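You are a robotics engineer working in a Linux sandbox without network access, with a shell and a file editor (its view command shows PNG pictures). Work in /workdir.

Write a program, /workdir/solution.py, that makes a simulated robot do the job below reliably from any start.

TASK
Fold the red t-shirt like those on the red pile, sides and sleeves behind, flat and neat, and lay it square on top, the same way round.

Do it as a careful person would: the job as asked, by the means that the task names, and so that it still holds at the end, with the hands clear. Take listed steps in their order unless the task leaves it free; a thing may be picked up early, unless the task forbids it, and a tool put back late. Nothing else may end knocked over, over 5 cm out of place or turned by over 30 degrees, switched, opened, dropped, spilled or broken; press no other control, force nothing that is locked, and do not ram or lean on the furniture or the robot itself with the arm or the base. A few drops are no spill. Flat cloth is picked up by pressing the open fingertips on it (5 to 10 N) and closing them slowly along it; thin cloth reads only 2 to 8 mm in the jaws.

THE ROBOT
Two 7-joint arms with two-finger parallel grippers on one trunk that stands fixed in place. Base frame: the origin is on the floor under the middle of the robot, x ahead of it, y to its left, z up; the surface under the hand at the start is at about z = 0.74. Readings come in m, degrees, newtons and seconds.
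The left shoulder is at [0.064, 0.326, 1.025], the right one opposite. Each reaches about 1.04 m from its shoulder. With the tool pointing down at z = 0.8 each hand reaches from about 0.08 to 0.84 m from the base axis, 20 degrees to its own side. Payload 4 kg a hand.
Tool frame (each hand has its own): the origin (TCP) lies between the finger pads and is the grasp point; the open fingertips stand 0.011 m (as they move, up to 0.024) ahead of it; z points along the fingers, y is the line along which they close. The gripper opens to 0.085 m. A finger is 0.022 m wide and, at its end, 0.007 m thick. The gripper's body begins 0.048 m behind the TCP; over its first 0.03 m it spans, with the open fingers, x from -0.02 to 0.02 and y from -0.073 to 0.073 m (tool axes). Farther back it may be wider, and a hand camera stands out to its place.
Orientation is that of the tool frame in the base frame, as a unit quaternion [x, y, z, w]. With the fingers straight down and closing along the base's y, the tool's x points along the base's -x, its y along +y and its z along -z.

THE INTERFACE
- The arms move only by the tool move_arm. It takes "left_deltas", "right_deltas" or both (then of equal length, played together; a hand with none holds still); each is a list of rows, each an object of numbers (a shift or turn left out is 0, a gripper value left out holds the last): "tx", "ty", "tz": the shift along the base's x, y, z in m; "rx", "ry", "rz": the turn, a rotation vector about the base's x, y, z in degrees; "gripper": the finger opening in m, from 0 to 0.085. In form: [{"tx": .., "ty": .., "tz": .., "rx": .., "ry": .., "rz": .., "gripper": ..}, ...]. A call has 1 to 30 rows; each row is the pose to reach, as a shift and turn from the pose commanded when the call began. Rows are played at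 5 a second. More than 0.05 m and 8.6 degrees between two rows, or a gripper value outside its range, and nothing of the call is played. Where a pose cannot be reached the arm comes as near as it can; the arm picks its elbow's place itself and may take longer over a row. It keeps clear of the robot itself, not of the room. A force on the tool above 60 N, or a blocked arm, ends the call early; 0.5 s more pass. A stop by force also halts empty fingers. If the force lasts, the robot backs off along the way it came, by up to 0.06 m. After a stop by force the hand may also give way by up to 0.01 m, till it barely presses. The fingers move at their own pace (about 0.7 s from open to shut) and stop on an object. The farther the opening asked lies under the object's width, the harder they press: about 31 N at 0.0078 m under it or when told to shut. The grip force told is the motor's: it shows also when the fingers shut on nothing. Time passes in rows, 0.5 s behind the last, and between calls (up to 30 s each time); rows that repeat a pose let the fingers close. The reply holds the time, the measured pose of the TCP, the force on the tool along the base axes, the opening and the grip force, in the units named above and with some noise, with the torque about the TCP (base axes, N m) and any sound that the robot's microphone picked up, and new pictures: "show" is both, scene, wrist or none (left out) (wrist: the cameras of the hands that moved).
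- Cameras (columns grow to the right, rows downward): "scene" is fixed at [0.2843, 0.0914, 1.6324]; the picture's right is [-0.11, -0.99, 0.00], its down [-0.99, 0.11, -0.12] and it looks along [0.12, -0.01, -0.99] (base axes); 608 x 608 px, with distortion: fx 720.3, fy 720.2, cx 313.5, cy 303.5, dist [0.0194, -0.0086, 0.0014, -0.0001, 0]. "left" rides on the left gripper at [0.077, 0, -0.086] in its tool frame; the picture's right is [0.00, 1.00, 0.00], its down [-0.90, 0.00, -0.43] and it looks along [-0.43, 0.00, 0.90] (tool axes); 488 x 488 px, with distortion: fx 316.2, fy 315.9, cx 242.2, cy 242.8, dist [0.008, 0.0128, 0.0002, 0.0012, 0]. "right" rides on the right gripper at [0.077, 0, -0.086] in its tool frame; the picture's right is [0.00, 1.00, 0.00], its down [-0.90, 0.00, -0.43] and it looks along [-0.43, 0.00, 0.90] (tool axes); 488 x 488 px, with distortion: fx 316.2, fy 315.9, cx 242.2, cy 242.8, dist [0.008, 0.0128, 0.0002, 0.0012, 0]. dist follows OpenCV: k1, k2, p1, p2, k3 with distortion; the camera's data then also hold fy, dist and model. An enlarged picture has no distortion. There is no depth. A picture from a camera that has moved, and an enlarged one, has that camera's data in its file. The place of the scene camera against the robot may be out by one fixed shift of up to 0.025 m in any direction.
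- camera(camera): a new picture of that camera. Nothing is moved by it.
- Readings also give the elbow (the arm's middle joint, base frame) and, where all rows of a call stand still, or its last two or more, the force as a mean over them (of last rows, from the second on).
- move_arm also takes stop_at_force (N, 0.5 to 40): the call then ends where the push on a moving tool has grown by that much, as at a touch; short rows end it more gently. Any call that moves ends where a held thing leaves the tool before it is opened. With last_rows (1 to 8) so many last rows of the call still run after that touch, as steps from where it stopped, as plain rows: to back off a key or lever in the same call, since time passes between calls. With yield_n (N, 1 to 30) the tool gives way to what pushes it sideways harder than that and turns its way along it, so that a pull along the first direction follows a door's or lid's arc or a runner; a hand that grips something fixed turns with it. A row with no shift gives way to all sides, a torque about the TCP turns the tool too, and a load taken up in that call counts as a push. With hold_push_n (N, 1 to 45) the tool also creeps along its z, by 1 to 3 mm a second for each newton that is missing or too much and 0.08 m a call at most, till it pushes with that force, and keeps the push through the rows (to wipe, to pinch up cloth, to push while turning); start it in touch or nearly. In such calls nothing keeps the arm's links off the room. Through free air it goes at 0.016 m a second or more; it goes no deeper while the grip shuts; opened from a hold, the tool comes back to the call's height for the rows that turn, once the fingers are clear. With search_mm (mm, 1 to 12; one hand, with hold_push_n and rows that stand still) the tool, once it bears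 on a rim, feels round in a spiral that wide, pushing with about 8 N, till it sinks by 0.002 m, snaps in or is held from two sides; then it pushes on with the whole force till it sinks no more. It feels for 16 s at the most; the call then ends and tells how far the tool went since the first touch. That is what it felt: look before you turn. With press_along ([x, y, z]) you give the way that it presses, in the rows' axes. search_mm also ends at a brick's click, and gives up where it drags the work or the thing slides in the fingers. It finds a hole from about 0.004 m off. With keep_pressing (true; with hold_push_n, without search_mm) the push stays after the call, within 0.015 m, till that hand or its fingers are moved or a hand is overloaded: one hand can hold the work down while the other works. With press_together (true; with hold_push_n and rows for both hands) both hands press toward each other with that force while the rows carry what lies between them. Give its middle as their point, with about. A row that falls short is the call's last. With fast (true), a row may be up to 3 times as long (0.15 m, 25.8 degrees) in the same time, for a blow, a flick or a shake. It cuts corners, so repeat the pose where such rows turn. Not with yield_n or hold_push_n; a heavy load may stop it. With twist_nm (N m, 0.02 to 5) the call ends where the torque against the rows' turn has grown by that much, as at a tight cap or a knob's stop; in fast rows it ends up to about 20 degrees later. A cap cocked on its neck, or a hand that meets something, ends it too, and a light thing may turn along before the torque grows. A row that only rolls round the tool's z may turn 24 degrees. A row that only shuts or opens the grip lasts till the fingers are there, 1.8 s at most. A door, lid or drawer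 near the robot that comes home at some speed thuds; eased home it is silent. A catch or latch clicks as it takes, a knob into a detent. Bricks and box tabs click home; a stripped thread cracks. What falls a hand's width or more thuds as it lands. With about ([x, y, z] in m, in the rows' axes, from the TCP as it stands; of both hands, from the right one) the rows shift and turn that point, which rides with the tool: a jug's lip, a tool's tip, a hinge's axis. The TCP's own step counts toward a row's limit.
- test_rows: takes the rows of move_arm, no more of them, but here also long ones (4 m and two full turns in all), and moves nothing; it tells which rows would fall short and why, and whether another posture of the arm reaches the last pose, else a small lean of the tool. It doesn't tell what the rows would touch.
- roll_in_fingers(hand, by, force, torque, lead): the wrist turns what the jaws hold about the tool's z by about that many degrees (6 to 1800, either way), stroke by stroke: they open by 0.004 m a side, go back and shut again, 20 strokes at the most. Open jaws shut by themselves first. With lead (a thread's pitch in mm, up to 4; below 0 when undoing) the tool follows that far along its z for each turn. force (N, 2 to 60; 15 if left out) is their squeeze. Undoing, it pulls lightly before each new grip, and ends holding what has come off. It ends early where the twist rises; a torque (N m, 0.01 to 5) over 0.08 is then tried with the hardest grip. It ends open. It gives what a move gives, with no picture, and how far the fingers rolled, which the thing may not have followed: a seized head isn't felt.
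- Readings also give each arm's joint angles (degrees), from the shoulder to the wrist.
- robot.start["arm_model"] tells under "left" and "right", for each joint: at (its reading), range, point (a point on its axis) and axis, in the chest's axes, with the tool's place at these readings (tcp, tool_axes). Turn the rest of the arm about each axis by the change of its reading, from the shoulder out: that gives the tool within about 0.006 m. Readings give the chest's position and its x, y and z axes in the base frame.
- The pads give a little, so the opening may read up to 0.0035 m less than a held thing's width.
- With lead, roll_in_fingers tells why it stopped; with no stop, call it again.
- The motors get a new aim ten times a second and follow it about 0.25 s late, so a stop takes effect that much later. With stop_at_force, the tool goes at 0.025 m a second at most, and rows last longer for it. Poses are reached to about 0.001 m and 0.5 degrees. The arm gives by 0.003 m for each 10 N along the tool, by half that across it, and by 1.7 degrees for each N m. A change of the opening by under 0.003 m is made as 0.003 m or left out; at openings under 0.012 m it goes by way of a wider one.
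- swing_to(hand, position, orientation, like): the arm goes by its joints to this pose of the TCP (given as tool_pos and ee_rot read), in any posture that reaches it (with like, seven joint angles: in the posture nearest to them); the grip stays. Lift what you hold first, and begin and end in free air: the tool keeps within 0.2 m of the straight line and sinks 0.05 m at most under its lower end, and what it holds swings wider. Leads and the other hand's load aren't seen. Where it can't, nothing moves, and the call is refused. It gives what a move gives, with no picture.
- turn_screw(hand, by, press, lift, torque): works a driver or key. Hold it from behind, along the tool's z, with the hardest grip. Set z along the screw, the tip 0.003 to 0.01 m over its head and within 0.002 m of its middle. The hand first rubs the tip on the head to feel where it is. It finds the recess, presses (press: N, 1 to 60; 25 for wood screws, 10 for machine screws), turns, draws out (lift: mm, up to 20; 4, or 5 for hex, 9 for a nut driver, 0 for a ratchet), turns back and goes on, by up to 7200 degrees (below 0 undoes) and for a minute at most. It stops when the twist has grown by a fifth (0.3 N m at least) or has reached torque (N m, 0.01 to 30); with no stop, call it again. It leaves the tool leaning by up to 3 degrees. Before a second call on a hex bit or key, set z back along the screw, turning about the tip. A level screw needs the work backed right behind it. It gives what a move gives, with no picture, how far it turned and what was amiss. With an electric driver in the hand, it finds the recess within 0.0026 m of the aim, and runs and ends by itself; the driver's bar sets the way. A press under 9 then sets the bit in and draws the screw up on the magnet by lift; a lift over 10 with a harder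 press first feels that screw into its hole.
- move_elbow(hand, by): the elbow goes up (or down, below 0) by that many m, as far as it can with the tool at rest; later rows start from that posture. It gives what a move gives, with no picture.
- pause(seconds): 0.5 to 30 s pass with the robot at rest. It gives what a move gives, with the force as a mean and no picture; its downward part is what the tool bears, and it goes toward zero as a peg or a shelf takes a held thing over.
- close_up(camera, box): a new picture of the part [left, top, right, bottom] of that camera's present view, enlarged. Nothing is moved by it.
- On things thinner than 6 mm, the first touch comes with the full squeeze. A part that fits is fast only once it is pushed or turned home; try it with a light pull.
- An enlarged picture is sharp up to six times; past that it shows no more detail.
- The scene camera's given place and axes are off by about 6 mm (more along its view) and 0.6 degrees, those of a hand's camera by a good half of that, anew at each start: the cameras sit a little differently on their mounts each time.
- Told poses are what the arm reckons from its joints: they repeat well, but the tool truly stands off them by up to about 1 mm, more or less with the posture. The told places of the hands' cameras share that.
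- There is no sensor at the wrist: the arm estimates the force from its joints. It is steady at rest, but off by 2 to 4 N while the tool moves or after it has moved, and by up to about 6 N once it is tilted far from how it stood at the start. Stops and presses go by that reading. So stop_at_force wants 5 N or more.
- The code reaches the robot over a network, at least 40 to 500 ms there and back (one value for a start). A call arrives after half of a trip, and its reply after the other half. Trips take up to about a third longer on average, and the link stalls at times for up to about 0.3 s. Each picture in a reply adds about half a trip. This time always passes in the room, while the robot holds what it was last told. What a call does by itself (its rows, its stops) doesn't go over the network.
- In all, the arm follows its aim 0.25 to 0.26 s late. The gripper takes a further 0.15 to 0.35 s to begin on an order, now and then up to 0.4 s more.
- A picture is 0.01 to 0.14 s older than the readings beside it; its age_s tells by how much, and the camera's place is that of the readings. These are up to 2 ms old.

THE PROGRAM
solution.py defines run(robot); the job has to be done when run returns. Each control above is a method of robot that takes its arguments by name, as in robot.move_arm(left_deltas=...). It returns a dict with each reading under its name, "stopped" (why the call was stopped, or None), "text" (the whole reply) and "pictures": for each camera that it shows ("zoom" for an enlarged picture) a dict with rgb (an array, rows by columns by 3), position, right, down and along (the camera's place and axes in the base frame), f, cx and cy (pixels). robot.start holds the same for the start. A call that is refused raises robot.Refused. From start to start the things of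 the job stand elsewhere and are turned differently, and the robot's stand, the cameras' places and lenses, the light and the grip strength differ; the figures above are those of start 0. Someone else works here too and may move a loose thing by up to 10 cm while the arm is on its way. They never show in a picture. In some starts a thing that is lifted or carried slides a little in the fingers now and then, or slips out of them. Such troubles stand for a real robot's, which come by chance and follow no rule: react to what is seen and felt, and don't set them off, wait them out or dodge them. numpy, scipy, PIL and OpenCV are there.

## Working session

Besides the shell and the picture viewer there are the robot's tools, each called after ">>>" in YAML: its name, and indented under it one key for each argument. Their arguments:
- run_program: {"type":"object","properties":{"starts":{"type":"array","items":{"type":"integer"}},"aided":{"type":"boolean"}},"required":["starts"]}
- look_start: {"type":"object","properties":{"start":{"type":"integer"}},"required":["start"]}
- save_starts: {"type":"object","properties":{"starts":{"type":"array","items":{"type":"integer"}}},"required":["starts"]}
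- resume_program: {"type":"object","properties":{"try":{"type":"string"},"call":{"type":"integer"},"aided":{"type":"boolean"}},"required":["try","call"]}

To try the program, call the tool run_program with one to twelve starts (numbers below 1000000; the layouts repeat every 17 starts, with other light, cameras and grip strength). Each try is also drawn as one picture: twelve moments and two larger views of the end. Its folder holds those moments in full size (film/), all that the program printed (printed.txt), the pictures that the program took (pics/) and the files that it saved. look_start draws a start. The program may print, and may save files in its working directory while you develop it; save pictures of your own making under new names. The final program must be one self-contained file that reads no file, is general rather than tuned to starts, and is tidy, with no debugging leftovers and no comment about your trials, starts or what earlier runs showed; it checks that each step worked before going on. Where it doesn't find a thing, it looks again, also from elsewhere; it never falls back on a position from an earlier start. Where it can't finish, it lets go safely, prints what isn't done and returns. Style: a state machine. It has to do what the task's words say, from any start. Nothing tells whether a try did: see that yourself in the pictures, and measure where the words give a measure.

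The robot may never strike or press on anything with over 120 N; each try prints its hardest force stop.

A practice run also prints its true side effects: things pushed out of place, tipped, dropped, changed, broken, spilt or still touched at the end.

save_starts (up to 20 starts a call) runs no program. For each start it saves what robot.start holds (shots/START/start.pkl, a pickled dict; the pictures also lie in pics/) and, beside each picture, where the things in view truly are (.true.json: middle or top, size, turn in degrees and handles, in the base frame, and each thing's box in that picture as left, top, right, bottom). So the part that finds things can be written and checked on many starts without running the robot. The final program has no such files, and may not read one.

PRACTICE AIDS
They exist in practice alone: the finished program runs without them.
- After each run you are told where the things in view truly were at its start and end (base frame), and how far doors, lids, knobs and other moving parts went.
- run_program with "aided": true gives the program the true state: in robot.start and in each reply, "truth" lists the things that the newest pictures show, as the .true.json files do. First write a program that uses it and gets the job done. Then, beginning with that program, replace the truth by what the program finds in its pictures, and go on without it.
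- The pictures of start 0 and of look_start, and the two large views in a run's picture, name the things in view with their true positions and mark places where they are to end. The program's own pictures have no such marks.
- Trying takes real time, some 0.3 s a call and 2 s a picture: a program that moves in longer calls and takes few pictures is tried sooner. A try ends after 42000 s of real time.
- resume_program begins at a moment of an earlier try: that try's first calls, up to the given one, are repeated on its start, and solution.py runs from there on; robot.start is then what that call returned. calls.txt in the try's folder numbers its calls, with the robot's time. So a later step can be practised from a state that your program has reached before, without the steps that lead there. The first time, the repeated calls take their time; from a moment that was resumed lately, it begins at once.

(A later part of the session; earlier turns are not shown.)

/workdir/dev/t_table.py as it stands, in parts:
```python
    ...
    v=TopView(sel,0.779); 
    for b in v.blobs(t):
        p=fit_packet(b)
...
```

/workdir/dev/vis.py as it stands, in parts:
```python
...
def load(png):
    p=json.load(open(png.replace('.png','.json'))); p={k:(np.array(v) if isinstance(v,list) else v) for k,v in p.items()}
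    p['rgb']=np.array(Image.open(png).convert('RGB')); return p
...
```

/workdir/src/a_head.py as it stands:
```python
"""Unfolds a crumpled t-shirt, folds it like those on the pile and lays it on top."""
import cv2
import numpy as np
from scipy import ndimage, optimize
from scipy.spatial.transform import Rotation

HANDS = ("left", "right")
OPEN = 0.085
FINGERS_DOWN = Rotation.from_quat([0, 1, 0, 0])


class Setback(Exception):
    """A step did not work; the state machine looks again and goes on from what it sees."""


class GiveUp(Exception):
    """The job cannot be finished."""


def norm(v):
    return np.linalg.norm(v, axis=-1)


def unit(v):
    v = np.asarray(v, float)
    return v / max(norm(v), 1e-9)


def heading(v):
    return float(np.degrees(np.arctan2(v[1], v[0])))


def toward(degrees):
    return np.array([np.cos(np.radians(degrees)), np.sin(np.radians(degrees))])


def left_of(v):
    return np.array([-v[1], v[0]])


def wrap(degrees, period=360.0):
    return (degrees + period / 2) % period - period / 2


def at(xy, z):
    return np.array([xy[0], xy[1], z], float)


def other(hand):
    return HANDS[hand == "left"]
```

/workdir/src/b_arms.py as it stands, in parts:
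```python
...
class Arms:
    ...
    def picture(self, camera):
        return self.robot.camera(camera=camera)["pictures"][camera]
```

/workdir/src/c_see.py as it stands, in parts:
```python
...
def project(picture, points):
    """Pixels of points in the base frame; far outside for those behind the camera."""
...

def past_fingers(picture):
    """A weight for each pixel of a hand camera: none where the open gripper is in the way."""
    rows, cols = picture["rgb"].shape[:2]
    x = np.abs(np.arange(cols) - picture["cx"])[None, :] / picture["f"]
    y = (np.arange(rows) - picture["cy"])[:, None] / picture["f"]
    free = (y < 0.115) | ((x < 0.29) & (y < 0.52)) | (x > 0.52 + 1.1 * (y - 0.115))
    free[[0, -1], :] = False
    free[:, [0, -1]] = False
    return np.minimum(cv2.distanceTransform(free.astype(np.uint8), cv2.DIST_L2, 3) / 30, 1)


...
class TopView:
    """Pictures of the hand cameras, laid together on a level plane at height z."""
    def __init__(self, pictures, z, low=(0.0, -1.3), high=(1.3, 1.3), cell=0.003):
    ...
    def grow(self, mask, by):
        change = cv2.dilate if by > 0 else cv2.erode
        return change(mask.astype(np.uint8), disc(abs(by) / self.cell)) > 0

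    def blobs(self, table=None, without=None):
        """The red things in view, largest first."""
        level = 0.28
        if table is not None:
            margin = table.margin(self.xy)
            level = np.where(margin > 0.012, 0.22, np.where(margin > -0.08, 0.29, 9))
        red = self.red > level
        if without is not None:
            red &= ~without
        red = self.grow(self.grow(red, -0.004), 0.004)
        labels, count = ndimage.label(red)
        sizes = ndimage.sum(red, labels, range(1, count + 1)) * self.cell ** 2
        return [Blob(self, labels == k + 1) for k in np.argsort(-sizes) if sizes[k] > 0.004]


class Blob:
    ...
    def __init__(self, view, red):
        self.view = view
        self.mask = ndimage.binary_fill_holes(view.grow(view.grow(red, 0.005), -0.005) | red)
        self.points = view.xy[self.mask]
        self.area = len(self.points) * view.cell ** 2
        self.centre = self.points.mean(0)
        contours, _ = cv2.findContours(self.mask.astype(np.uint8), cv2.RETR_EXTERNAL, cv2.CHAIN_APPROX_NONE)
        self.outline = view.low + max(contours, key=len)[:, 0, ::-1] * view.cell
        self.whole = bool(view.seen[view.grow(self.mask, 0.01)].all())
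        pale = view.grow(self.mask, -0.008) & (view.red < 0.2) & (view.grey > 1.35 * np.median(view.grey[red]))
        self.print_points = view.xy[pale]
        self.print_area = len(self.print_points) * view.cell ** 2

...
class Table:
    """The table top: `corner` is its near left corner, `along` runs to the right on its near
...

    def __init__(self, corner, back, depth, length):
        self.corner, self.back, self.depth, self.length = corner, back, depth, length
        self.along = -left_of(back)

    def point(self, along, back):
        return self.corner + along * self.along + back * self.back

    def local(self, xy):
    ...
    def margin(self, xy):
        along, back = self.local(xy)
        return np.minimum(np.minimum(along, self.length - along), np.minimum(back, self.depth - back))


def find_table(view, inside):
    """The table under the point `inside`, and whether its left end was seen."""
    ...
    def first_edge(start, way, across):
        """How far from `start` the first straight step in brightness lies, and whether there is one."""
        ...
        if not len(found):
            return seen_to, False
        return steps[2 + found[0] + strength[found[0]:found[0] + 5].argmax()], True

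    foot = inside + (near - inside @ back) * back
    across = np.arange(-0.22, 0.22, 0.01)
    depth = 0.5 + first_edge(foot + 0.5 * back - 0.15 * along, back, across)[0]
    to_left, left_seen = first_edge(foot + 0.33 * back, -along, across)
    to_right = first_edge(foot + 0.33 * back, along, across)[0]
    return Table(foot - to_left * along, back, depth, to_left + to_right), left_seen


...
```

View /workdir/runs/004_start0/film.png

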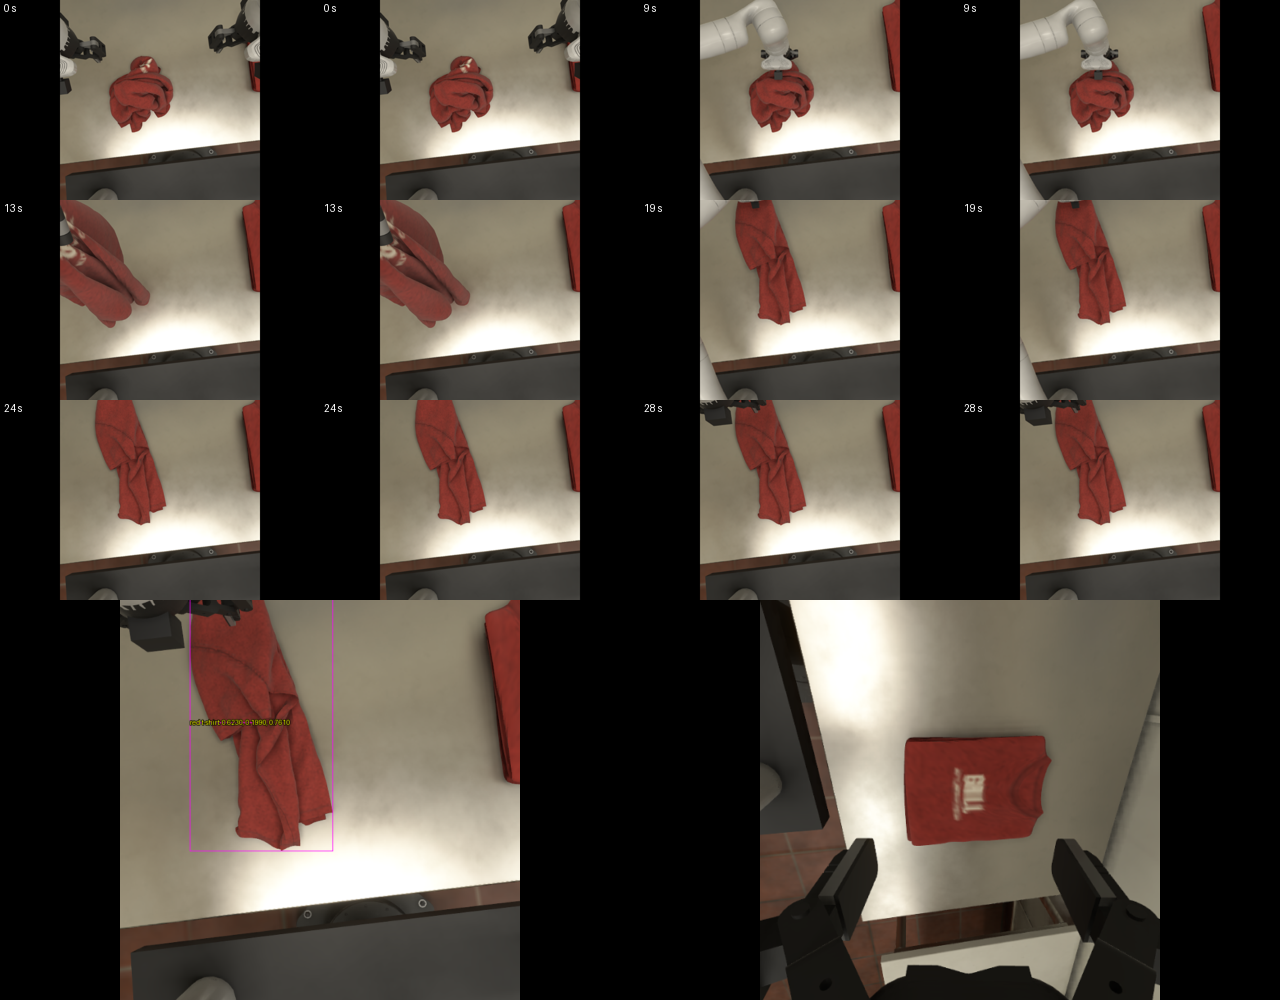

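```bash
cd /workdir; cat dev/e3.py; for s in 0 3 5 6 8 11; do echo == $s; grep -A1 -E "lift|open" runs/004_start$s/printed.txt | grep " T " | cut -c1-220; done; cat runs/004_start0/calls.txt | cut -c1-200
```

```text
def run(robot):
    b=Bot(robot); b.log('start'); out=[]
    for h,s in (('left',1),('right',-1)):
        p=[0.40,0.36*s,1.3]; r=ori(180,20)
        try:
            b.upd(robot.swing_to(hand=h,position=p,orientation=list(r.as_quat()),like=[0,0,0,55,0,100,0])); b.log('swing '+h)
        except robot.Refused as e: print('refused',e)
    def snap():
        for c in ('left','right','scene'):
            if c in b.st['pictures']: out.append((c,b.st['pictures'][c]))
        out.append(('truth',b.st.get('truth')))
    b.go(left=([0.40,0.36,1.3],ori(180,20)),right=([0.40,-0.36,1.3],ori(180,20)),show='both'); b.log('look'); snap()
    b.go(left=([0.36,0.62,1.3],ori(220,25,40)),right=([0.36,-0.62,1.3],ori(140,25,-40)),show='both',fast=True,step=0.1,turn=18); b.log('look'); snap()
    b.go(left=([0.62,0.36,1.3],ori(180,35)),right=([0.62,-0.36,1.3],ori(180,35)),show='wrist',fast=True,step=0.1,turn=18); b.log('look'); snap()
    b.go(left=([0.36,0.17,1.25],ori(180,5)),right=([0.36,-0.17,1.25],ori(180,5)),show='wrist',fast=True,step=0.1,turn=18); b.log('look'); snap()
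    pickle.dump(out,open('survey.pkl','wb'))
== 0
   T neck [0.461, 0.22, 1.361] own [[0.393, 0.182, 0.83], [0.463, 0.198, 0.832], [0.407, 0.256, 1.1], [0.393, 0.285, 1.087]] c [0.42, 0.21, 1.148] top 1.421 open 0.08
   T neck [0.844, 0.247, 0.742] own [[0.317, 0.153, 0.745], [0.411, 0.174, 0.741], [0.576, 0.237, 0.765], [0.553, 0.271, 0.741]] c [0.623, 0.199, 0.761] top 0.806 open 0.24
   T neck [0.844, 0.247, 0.742] own [[0.317, 0.153, 0.745], [0.411, 0.174, 0.741], [0.576, 0.237, 0.765], [0.553, 0.271, 0.741]] c [0.623, 0.199, 0.761] top 0.806 open 0.24
== 3
   T neck [0.485, 0.149, 1.346] own [[0.468, 0.093, 0.852], [0.392, 0.045, 0.869], [0.494, 0.028, 1.104], [0.468, 0.148, 1.081]] c [0.438, 0.08, 1.159] top 1.416 open 0.07
   T neck [0.831, 0.147, 0.742] own [[0.425, 0.105, 0.742], [0.337, 0.085, 0.753], [0.671, 0.014, 0.741], [0.613, 0.145, 0.741]] c [0.65, 0.071, 0.759] top 0.808 open 0.27
   T neck [0.831, 0.147, 0.742] own [[0.425, 0.105, 0.742], [0.337, 0.085, 0.753], [0.671, 0.014, 0.741], [0.613, 0.145, 0.741]] c [0.65, 0.071, 0.759] top 0.808 open 0.27
== 5
   T neck [0.626, 0.127, 0.749] own [[0.352, 0.193, 0.742], [0.487, 0.162, 0.741], [0.397, 0.07, 0.743], [0.421, 0.225, 0.741]] c [0.486, 0.143, 0.781] top 0.881 open 0.13
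   T neck [0.626, 0.127, 0.749] own [[0.352, 0.193, 0.742], [0.487, 0.162, 0.741], [0.397, 0.07, 0.743], [0.421, 0.225, 0.741]] c [0.486, 0.143, 0.781] top 0.881 open 0.13
   T neck [0.626, 0.127, 0.749] own [[0.352, 0.193, 0.742], [0.487, 0.162, 0.741], [0.397, 0.07, 0.743], [0.421, 0.225, 0.741]] c [0.486, 0.143, 0.781] top 0.881 open 0.13
== 6
   T neck [0.864, 0.164, 1.307] own [[0.881, 0.106, 0.79], [0.746, 0.079, 0.797], [0.909, 0.062, 1.07], [0.859, 0.166, 1.046]] c [0.827, 0.103, 1.11] top 1.377 open 0.08
   T neck [0.864, 0.166, 1.396] own [[0.884, 0.117, 0.879], [0.751, 0.067, 0.885], [0.916, 0.072, 1.16], [0.861, 0.169, 1.134]] c [0.831, 0.104, 1.198] top 1.464 open 0.08
   T neck [0.313, 0.213, 0.749] own [[0.796, 0.122, 0.742], [0.664, 0.085, 0.741], [0.596, 0.039, 0.783], [0.583, 0.178, 0.756]] c [0.523, 0.106, 0.761] top 0.8 open 0.26
   T neck [0.313, 0.213, 0.749] own [[0.796, 0.122, 0.742], [0.664, 0.085, 0.741], [0.596, 0.039, 0.783], [0.583, 0.178, 0.756]] c [0.523, 0.106, 0.761] top 0.8 open 0.26
== 8
   T neck [0.687, -0.074, 0.877] own [[0.459, 0.105, 0.742], [0.583, 0.015, 0.741], [0.472, -0.052, 0.742], [0.551, 0.106, 0.741]] c [0.575, -0.008, 0.802] top 0.953 open 0.15
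   T neck [0.686, -0.073, 0.885] own [[0.459, 0.105, 0.742], [0.585, 0.013, 0.742], [0.475, -0.054, 0.742], [0.553, 0.105, 0.741]] c [0.575, -0.009, 0.805] top 0.96 open 0.15
   T neck [0.897, 0.118, 0.745] own [[0.453, 0.054, 0.741], [0.305, 0.032, 0.753], [0.686, 0.03, 0.741], [0.6, 0.103, 0.749]] c [0.643, 0.056, 0.759] top 0.807 open 0.27
   T neck [0.897, 0.118, 0.745] own [[0.453, 0.054, 0.741], [0.305, 0.032, 0.753], [0.686, 0.03, 0.741], [0.6, 0.103, 0.749]] c [0.643, 0.056, 0.759] top 0.807 open 0.27
== 11
   T neck [0.853, 0.238, 1.35] own [[0.827, 0.233, 0.793], [0.847, 0.203, 0.816], [0.863, 0.254, 1.069], [0.787, 0.293, 1.045]] c [0.815, 0.215, 1.117] top 1.383 open 0.08
   T neck [0.307, 0.248, 0.785] own [[0.723, 0.289, 0.742], [0.748, 0.178, 0.747], [0.485, 0.287, 0.767], [0.434, 0.279, 0.741]] c [0.442, 0.22, 0.759] top 0.812 open 0.28
   T neck [0.307, 0.248, 0.785] own [[0.723, 0.289, 0.742], [0.748, 0.178, 0.747], [0.485, 0.287, 0.767], [0.434, 0.279, 0.741]] c [0.442, 0.22, 0.759] top 0.812 open 0.28
1 3.8 s move_arm
2 4.6 s move_arm
3 9.0 s move_arm
4 13.2 s move_arm
5 18.8 s move_arm
6 24.0 s move_arm
7 28.1 s move_arm
```

```bash
cd /workdir; cat > dev/t_heap.py <<'E'
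import sys,pickle; sys.path.insert(0,'dev')
exec(open('src/a_head.py').read()+open('src/c_see.py').read())
tiles=[]
H={0:(0.426,0.16),1:(0.609,0.198),2:(0.509,-0.376),4:(0.413,-0.352),5:(0.486,0.143),7:(0.56,0.465),9:(0.499,-0.104),10:(0.592,-0.201),11:(0.451,0.17),13:(0.424,-0.223),14:(0.59,-0.126),15:(0.516,-0.534)}
for s,c in H.items():
    L=pickle.load(open(f'runs/005_start{s}/survey.pkl','rb'))
    ps=[p for k,p in L if k in('left','right')]
    p=min(ps,key=lambda p:norm(np.array(p['position'][:2])-c-[0.1,0]))
    X,Y=np.meshgrid(np.arange(c[0]+.22,c[0]-.22,-.0015),np.arange(c[1]+.22,c[1]-.22,-.0015),indexing='ij')
    uv=project(p,np.dstack([X,Y,X*0+0.77])).astype(np.float32)
    tiles.append(cv2.remap(p['rgb'],uv,None,cv2.INTER_LINEAR)[:290,:290])
im=np.vstack([np.hstack(tiles[i:i+4]) for i in (0,4,8)])
cv2.imwrite('dev/g.png',im[...,::-1])
E
python3 dev/t_heap.py
```

```text
(no output)
```

View /workdir/dev/g.png

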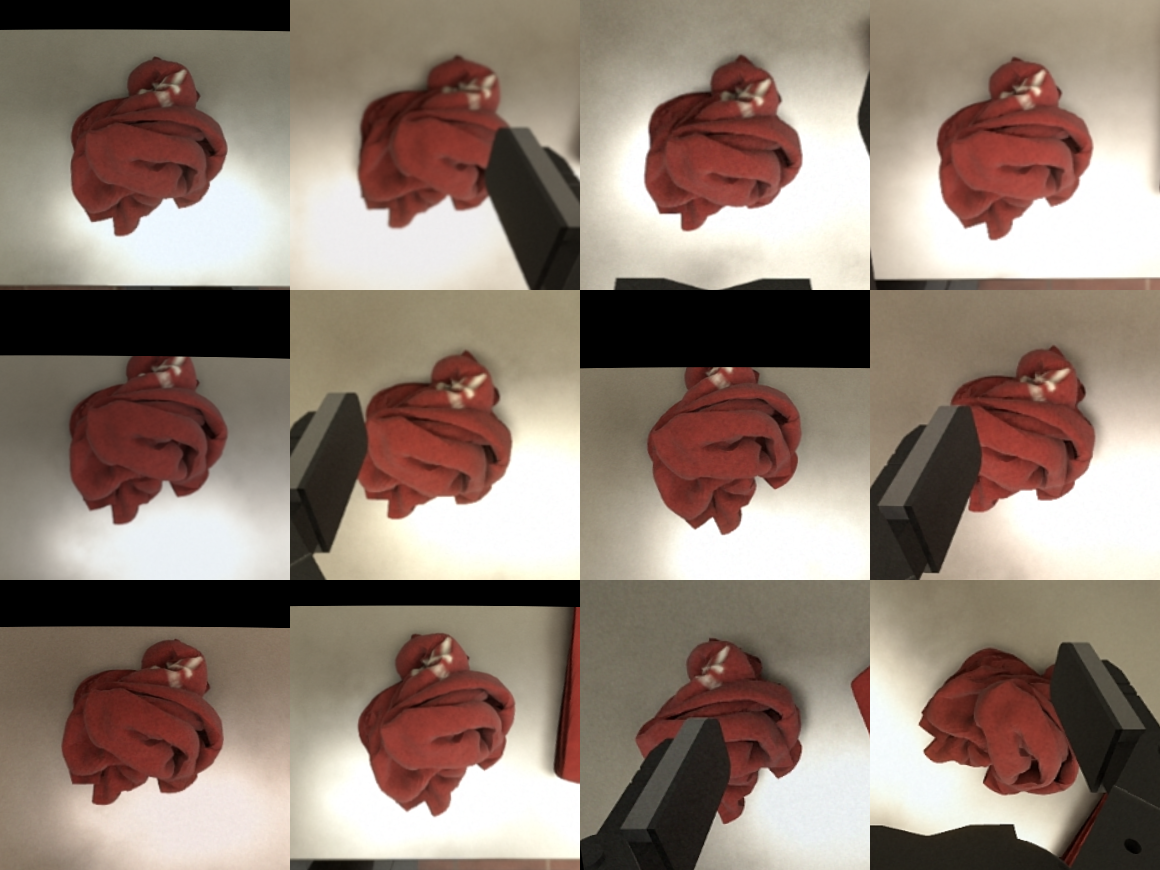

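```bash
cd /workdir; python3 - <<'E'
import pickle,numpy as np
s=pickle.load(open('shots/0/start.pkl','rb'))
print(s.keys())
print(s['arm_model']['left'])
print({k:(v if k!='rgb' else v.shape) for k,v in s['pictures']['left'].items()})
E
cat shots/0/pics/*scene*.true.json | head -c 1500
```

```text
dict_keys(['stopped', 'text', 'time_s', 'left_tool_pos', 'left_ee_rot', 'left_contact_force', 'left_moment', 'left_width', 'left_grip_force', 'left_joint angles', 'left_elbow', 'right_tool_pos', 'right_ee_rot', 'right_contact_force', 'right_moment', 'right_width', 'right_grip_force', 'right_joint angles', 'right_elbow', 'chest position', 'chest axes', 'pictures', 'arm_model'])
{'at': [137.57, -44.0, 80.77, 85.48, 44.08, 99.57, 128.86], 'range': [[-175.0, 175.0], [-126.0, 126.0], [-175.0, 175.0], [2.0, 145.0], [-175.0, 175.0], [-117.0, 117.0], [-175.0, 175.0]], 'point': [[0.06, 0.33, -0.1284], [0.0636, 0.326, 0.0], [0.1758, 0.4199, 0.1513], [0.2797, 0.5162, 0.307], [0.4047, 0.3541, 0.3463], [0.4702, 0.2727, 0.3641], [0.4702, 0.2724, 0.1967]], 'axis': [[0.0, 0.0, -1.0], [0.6747, -0.7381, 0.0], [0.5128, 0.4687, 0.7193], [0.6323, 0.3606, -0.6857], [0.6194, -0.767, 0.1677], [0.778, 0.6283, 0.0], [0.001, -0.0012, -1.0]], 'slides': [False, False, False, False, False, False, False], 'tcp': [0.4704, 0.2723, 0.0546], 'tool_axes': [[-1.0, -0.0012, -0.001], [-0.0012, 1.0, -0.0012], [0.001, -0.0012, -1.0]]}
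{'position': array([0.3934, 0.2726, 1.1655]), 'right': array([-0.0011,  1.    , -0.0022]), 'down': array([0.9024, 0.0019, 0.4311]), 'along': array([ 0.4311, -0.0015, -0.9024]), 'f': 316.2, 'cx': 242.2, 'cy': 242.8, 'fy': 315.9, 'dist': array([0.008 , 0.0128, 0.0002, 0.0012, 0.    ]), 'model': 'radial', 'age_s': 0.052, 'rgb': (488, 488, 3)}
{"time_s": 0.0, "things": [{"name": "red t-shirt", "centre": [0.426, 0.16, 0.781], "corners": [[0.568, 0.151, 0.742], [0.437, 0.279, 0.747], [0.288, 0.208, 0.753], [0.408, 0.048, 0.769]], "top_z": 0.881, "own_corners": [[0.292, 0.21, 0.742], [0.427, 0.179, 0.741], [0.337, 0.086, 0.743], [0.36, 0.242, 0.741]], "lies_open": 0.13, "neck": [0.567, 0.145, 0.749], "box": [149, 170, 344, 403]}]}
```

```bash
cd /workdir; python3 - <<'E'
s=open('src/c_see.py').read()
# table: no right end
s=s.replace('''    def __init__(self, corner, back, depth, length):
        self.corner, self.back, self.depth, self.length = corner, back, depth, length
        self.along = -left_of(back)

    def point(self, along, back):
        return self.corner + along * self.along + back * self.back
''','''    def __init__(self, corner, back, depth):
        self.corner, self.back, self.depth = corner, back, depth
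        self.along = -left_of(back)

    def point(self, along, back):
        return self.corner + np.multiply.outer(along, self.along) + np.multiply.outer(back, self.back)
''')
s=s.replace('''        return np.minimum(np.minimum(along, self.length - along), np.minimum(back, self.depth - back))''','''        return np.minimum(along, np.minimum(back, self.depth - back))''')
s=s.replace('''    to_right = first_edge(foot + 0.33 * back, along, across)[0]
    return Table(foot - to_left * along, back, depth, to_left + to_right), left_seen''','''    return Table(foot - to_left * along, back, depth), left_seen''')
s=s.replace('''def past_fingers(picture):
    """A weight for each pixel of a hand camera: none where the open gripper is in the way."""''','''def past_fingers(picture):
    """A weight for each pixel of a hand camera: none where the gripper is in the way."""''')
s=s.replace('''    free = (y < 0.115) | ((x < 0.29) & (y < 0.52)) | (x > 0.52 + 1.1 * (y - 0.115))''','''    gap = 0.29 - 4.0 * (OPEN - picture.get("opening", OPEN))
    free = (y < 0.115) | ((x < gap) & (y < 0.52)) | (x > 0.52 + 1.1 * (y - 0.115))''')
s=s.replace('''    def blobs(self, table=None, without=None):
        """The red things in view, largest first."""''','''    def blobs(self, table=None, without=None, least=0.004):
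        """The red things in view, largest first."""''').replace("if sizes[k] > 0.004]","if sizes[k] > least]")
s=s.replace('''        self.mask = ndimage.binary_fill_holes(view.grow(view.grow(red, 0.005), -0.005) | red)''','''        self.mask = ndimage.binary_fill_holes(view.grow(view.grow(red, 0.005), -0.005) | red)
        hull = view.grow(view.grow(self.mask, 0.025), -0.03)''')
s=s.replace('''        pale = view.grow(self.mask, -0.008) & (view.red < 0.2) & (view.grey > 1.35 * np.median(view.grey[red]))''','''        pale = (hull & self.mask & (view.red < 0.6 * np.median(view.red[red]))
                & (view.grey > 1.3 * np.median(view.grey[red])))''')
open('src/c_see.py','w').write(s)
E
cat > dev/t_heap.py <<'E'
import sys,pickle; sys.path.insert(0,'dev')
exec(open('src/a_head.py').read()+open('src/c_see.py').read())
H={0:(0.426,0.16),1:(0.609,0.198),2:(0.509,-0.376),4:(0.413,-0.352),5:(0.486,0.143),7:(0.56,0.465),9:(0.499,-0.104),10:(0.592,-0.201),11:(0.451,0.17),13:(0.424,-0.223),14:(0.59,-0.126),15:(0.516,-0.534)}
for s,c in H.items():
    L=pickle.load(open(f'runs/005_start{s}/survey.pkl','rb'))
    ps=[p for k,p in L if k in('left','right')]
    out=[]
    for p in ps:
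        v=TopView([p],0.79,np.array(c)-.3,np.array(c)+.3,cell=0.002)
        for b in v.blobs():
            if b.whole and norm(b.centre-c)<0.1: out.append((round(b.print_area*1e4,1),np.round(np.median(b.print_points,0)-c,3).tolist() if b.print_area else None))
    print(s,out)
E
python3 dev/t_heap.py
```

```text
0 [(0.0, None), (0.4, [0.08, 0.008])]
1 [(0.0, None)]
2 [(0.0, [0.084, 0.002])]
4 [(0.0, None), (0.2, [0.018, -0.072])]
5 [(0.0, [-0.068, -0.018])]
7 [(0.0, None)]
9 [(0.0, None)]
10 [(0.0, None)]
11 [(0.6, [-0.01, -0.012]), (0.2, [0.086, -0.01])]
13 [(0.3, [0.08, 0.034])]
14 [(0.0, None)]
15 [(0.3, [-0.054, -0.049])]
```

```bash
cd /workdir; cat > dev/t_h2.py <<'E'
import sys,pickle; sys.path.insert(0,'dev')
exec(open('src/a_head.py').read()+open('src/c_see.py').read())
T=[]
for s,c in {0:(0.426,0.16),2:(0.509,-0.376),4:(0.413,-0.352),11:(0.451,0.17)}.items():
    L=pickle.load(open(f'runs/005_start{s}/survey.pkl','rb'))
    ps=[p for k,p in L if k in('left','right')]
    p=min(ps,key=lambda p:norm(np.array(p['position'][:2])-c-[0.1,0]))
    v=TopView([p],0.79,np.array(c)-.25,np.array(c)+.25,cell=0.002); b=v.blobs()[0]
    print(np.median(v.red[b.mask]),np.median(v.grey[b.mask]))
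    T.append(np.vstack([np.clip(v.red*500,0,255),v.grey,b.mask*255.])[:, ::-1])
cv2.imwrite('dev/g.png',np.hstack(T))
E
python3 dev/t_h2.py
```

```text
0.35519534349430354 62.554687499980886
0.3635243475428143 73.36197662350172
0.3680418878792229 85.9671211242303
0.40383404493319563 57.33756637571298[ WARN:0@0.362] global loadsave.cpp:1063 imwrite_ Unsupported depth image for selected encoder is fallbacked to CV_8U.
```

View /workdir/dev/g.png

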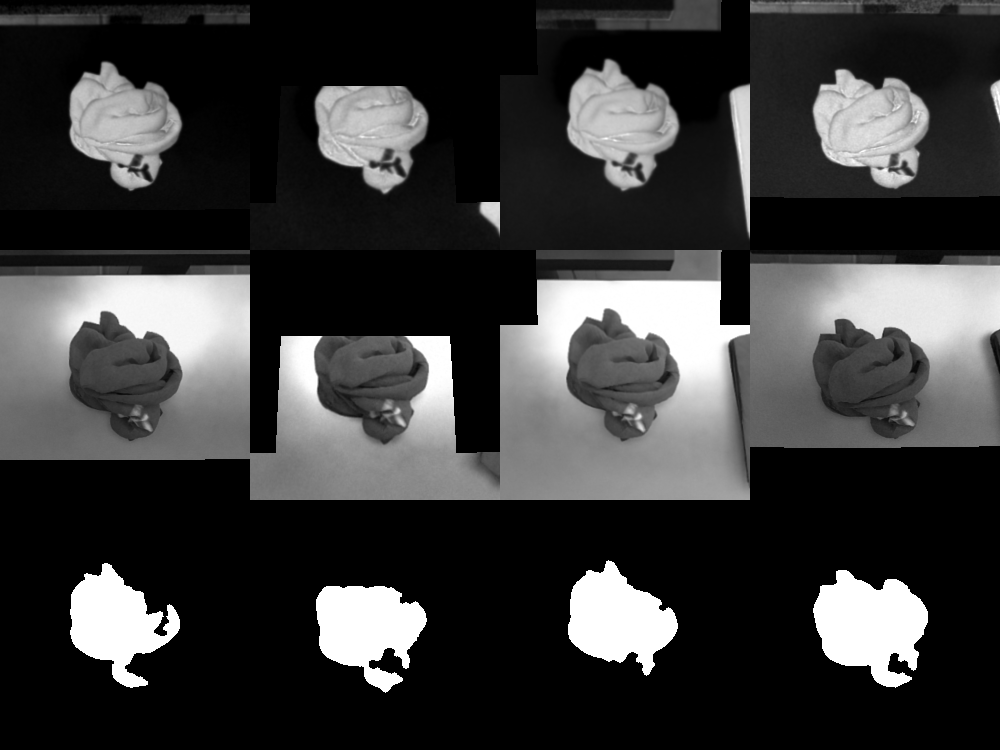

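```bash
cd /workdir; python3 - <<'E'
s=open('src/c_see.py').read()
s=s.replace("np.where(margin > 0.012, 0.22, np.where(margin > -0.08, 0.29, 9))","np.where(margin > 0.012, 0.19, np.where(margin > -0.08, 0.29, 9))")
s=s.replace('''        self.mask = ndimage.binary_fill_holes(view.grow(view.grow(red, 0.005), -0.005) | red)
        hull = view.grow(view.grow(self.mask, 0.025), -0.03)''','''        self.mask = ndimage.binary_fill_holes(view.grow(view.grow(red, 0.006), -0.006) | red)''')
s=s.replace("pale = (hull & self.mask & (view.red","pale = (view.grow(self.mask, -0.008) & (view.red")
s=s.replace("        red = self.grow(self.grow(red, -0.004), 0.004)\n","        speck = 0.004 if table is None else self.cell\n        red = self.grow(self.grow(red, -speck), speck)\n")
open('src/c_see.py','w').write(s)
s=open('dev/t_heap.py').read()
s=s.replace("v.blobs()","v.blobs(t)").replace("    out=[]\n","    out=[]; t,_=find_table(TopView(ps[0:2]+ps[4:6],0.74,cell=0.004),np.array(c))\n")
open('dev/t_heap.py','w').write(s)
E
python3 dev/t_heap.py
```

```text
0 [(4.7, [0.074, -0.034]), (8.2, [0.082, -0.032])]
1 [(4.7, [0.086, -0.046])]
2 [(4.2, [0.074, -0.028])]
4 [(8.9, [0.082, -0.02]), (5.4, [0.072, -0.021])]
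5 [(5.2, [0.086, -0.038])]
7 [(8.8, [0.078, -0.038])]
9 [(8.7, [0.09, 0.016])]
10 [(8.6, [0.09, -0.045])]
11 [(7.8, [0.078, -0.056]), (8.5, [0.08, -0.046])]
13 [(7.5, [0.096, -0.006])]
14 [(7.7, [0.096, 0.014])]
15 [(4.5, [0.034, -0.074])]
```

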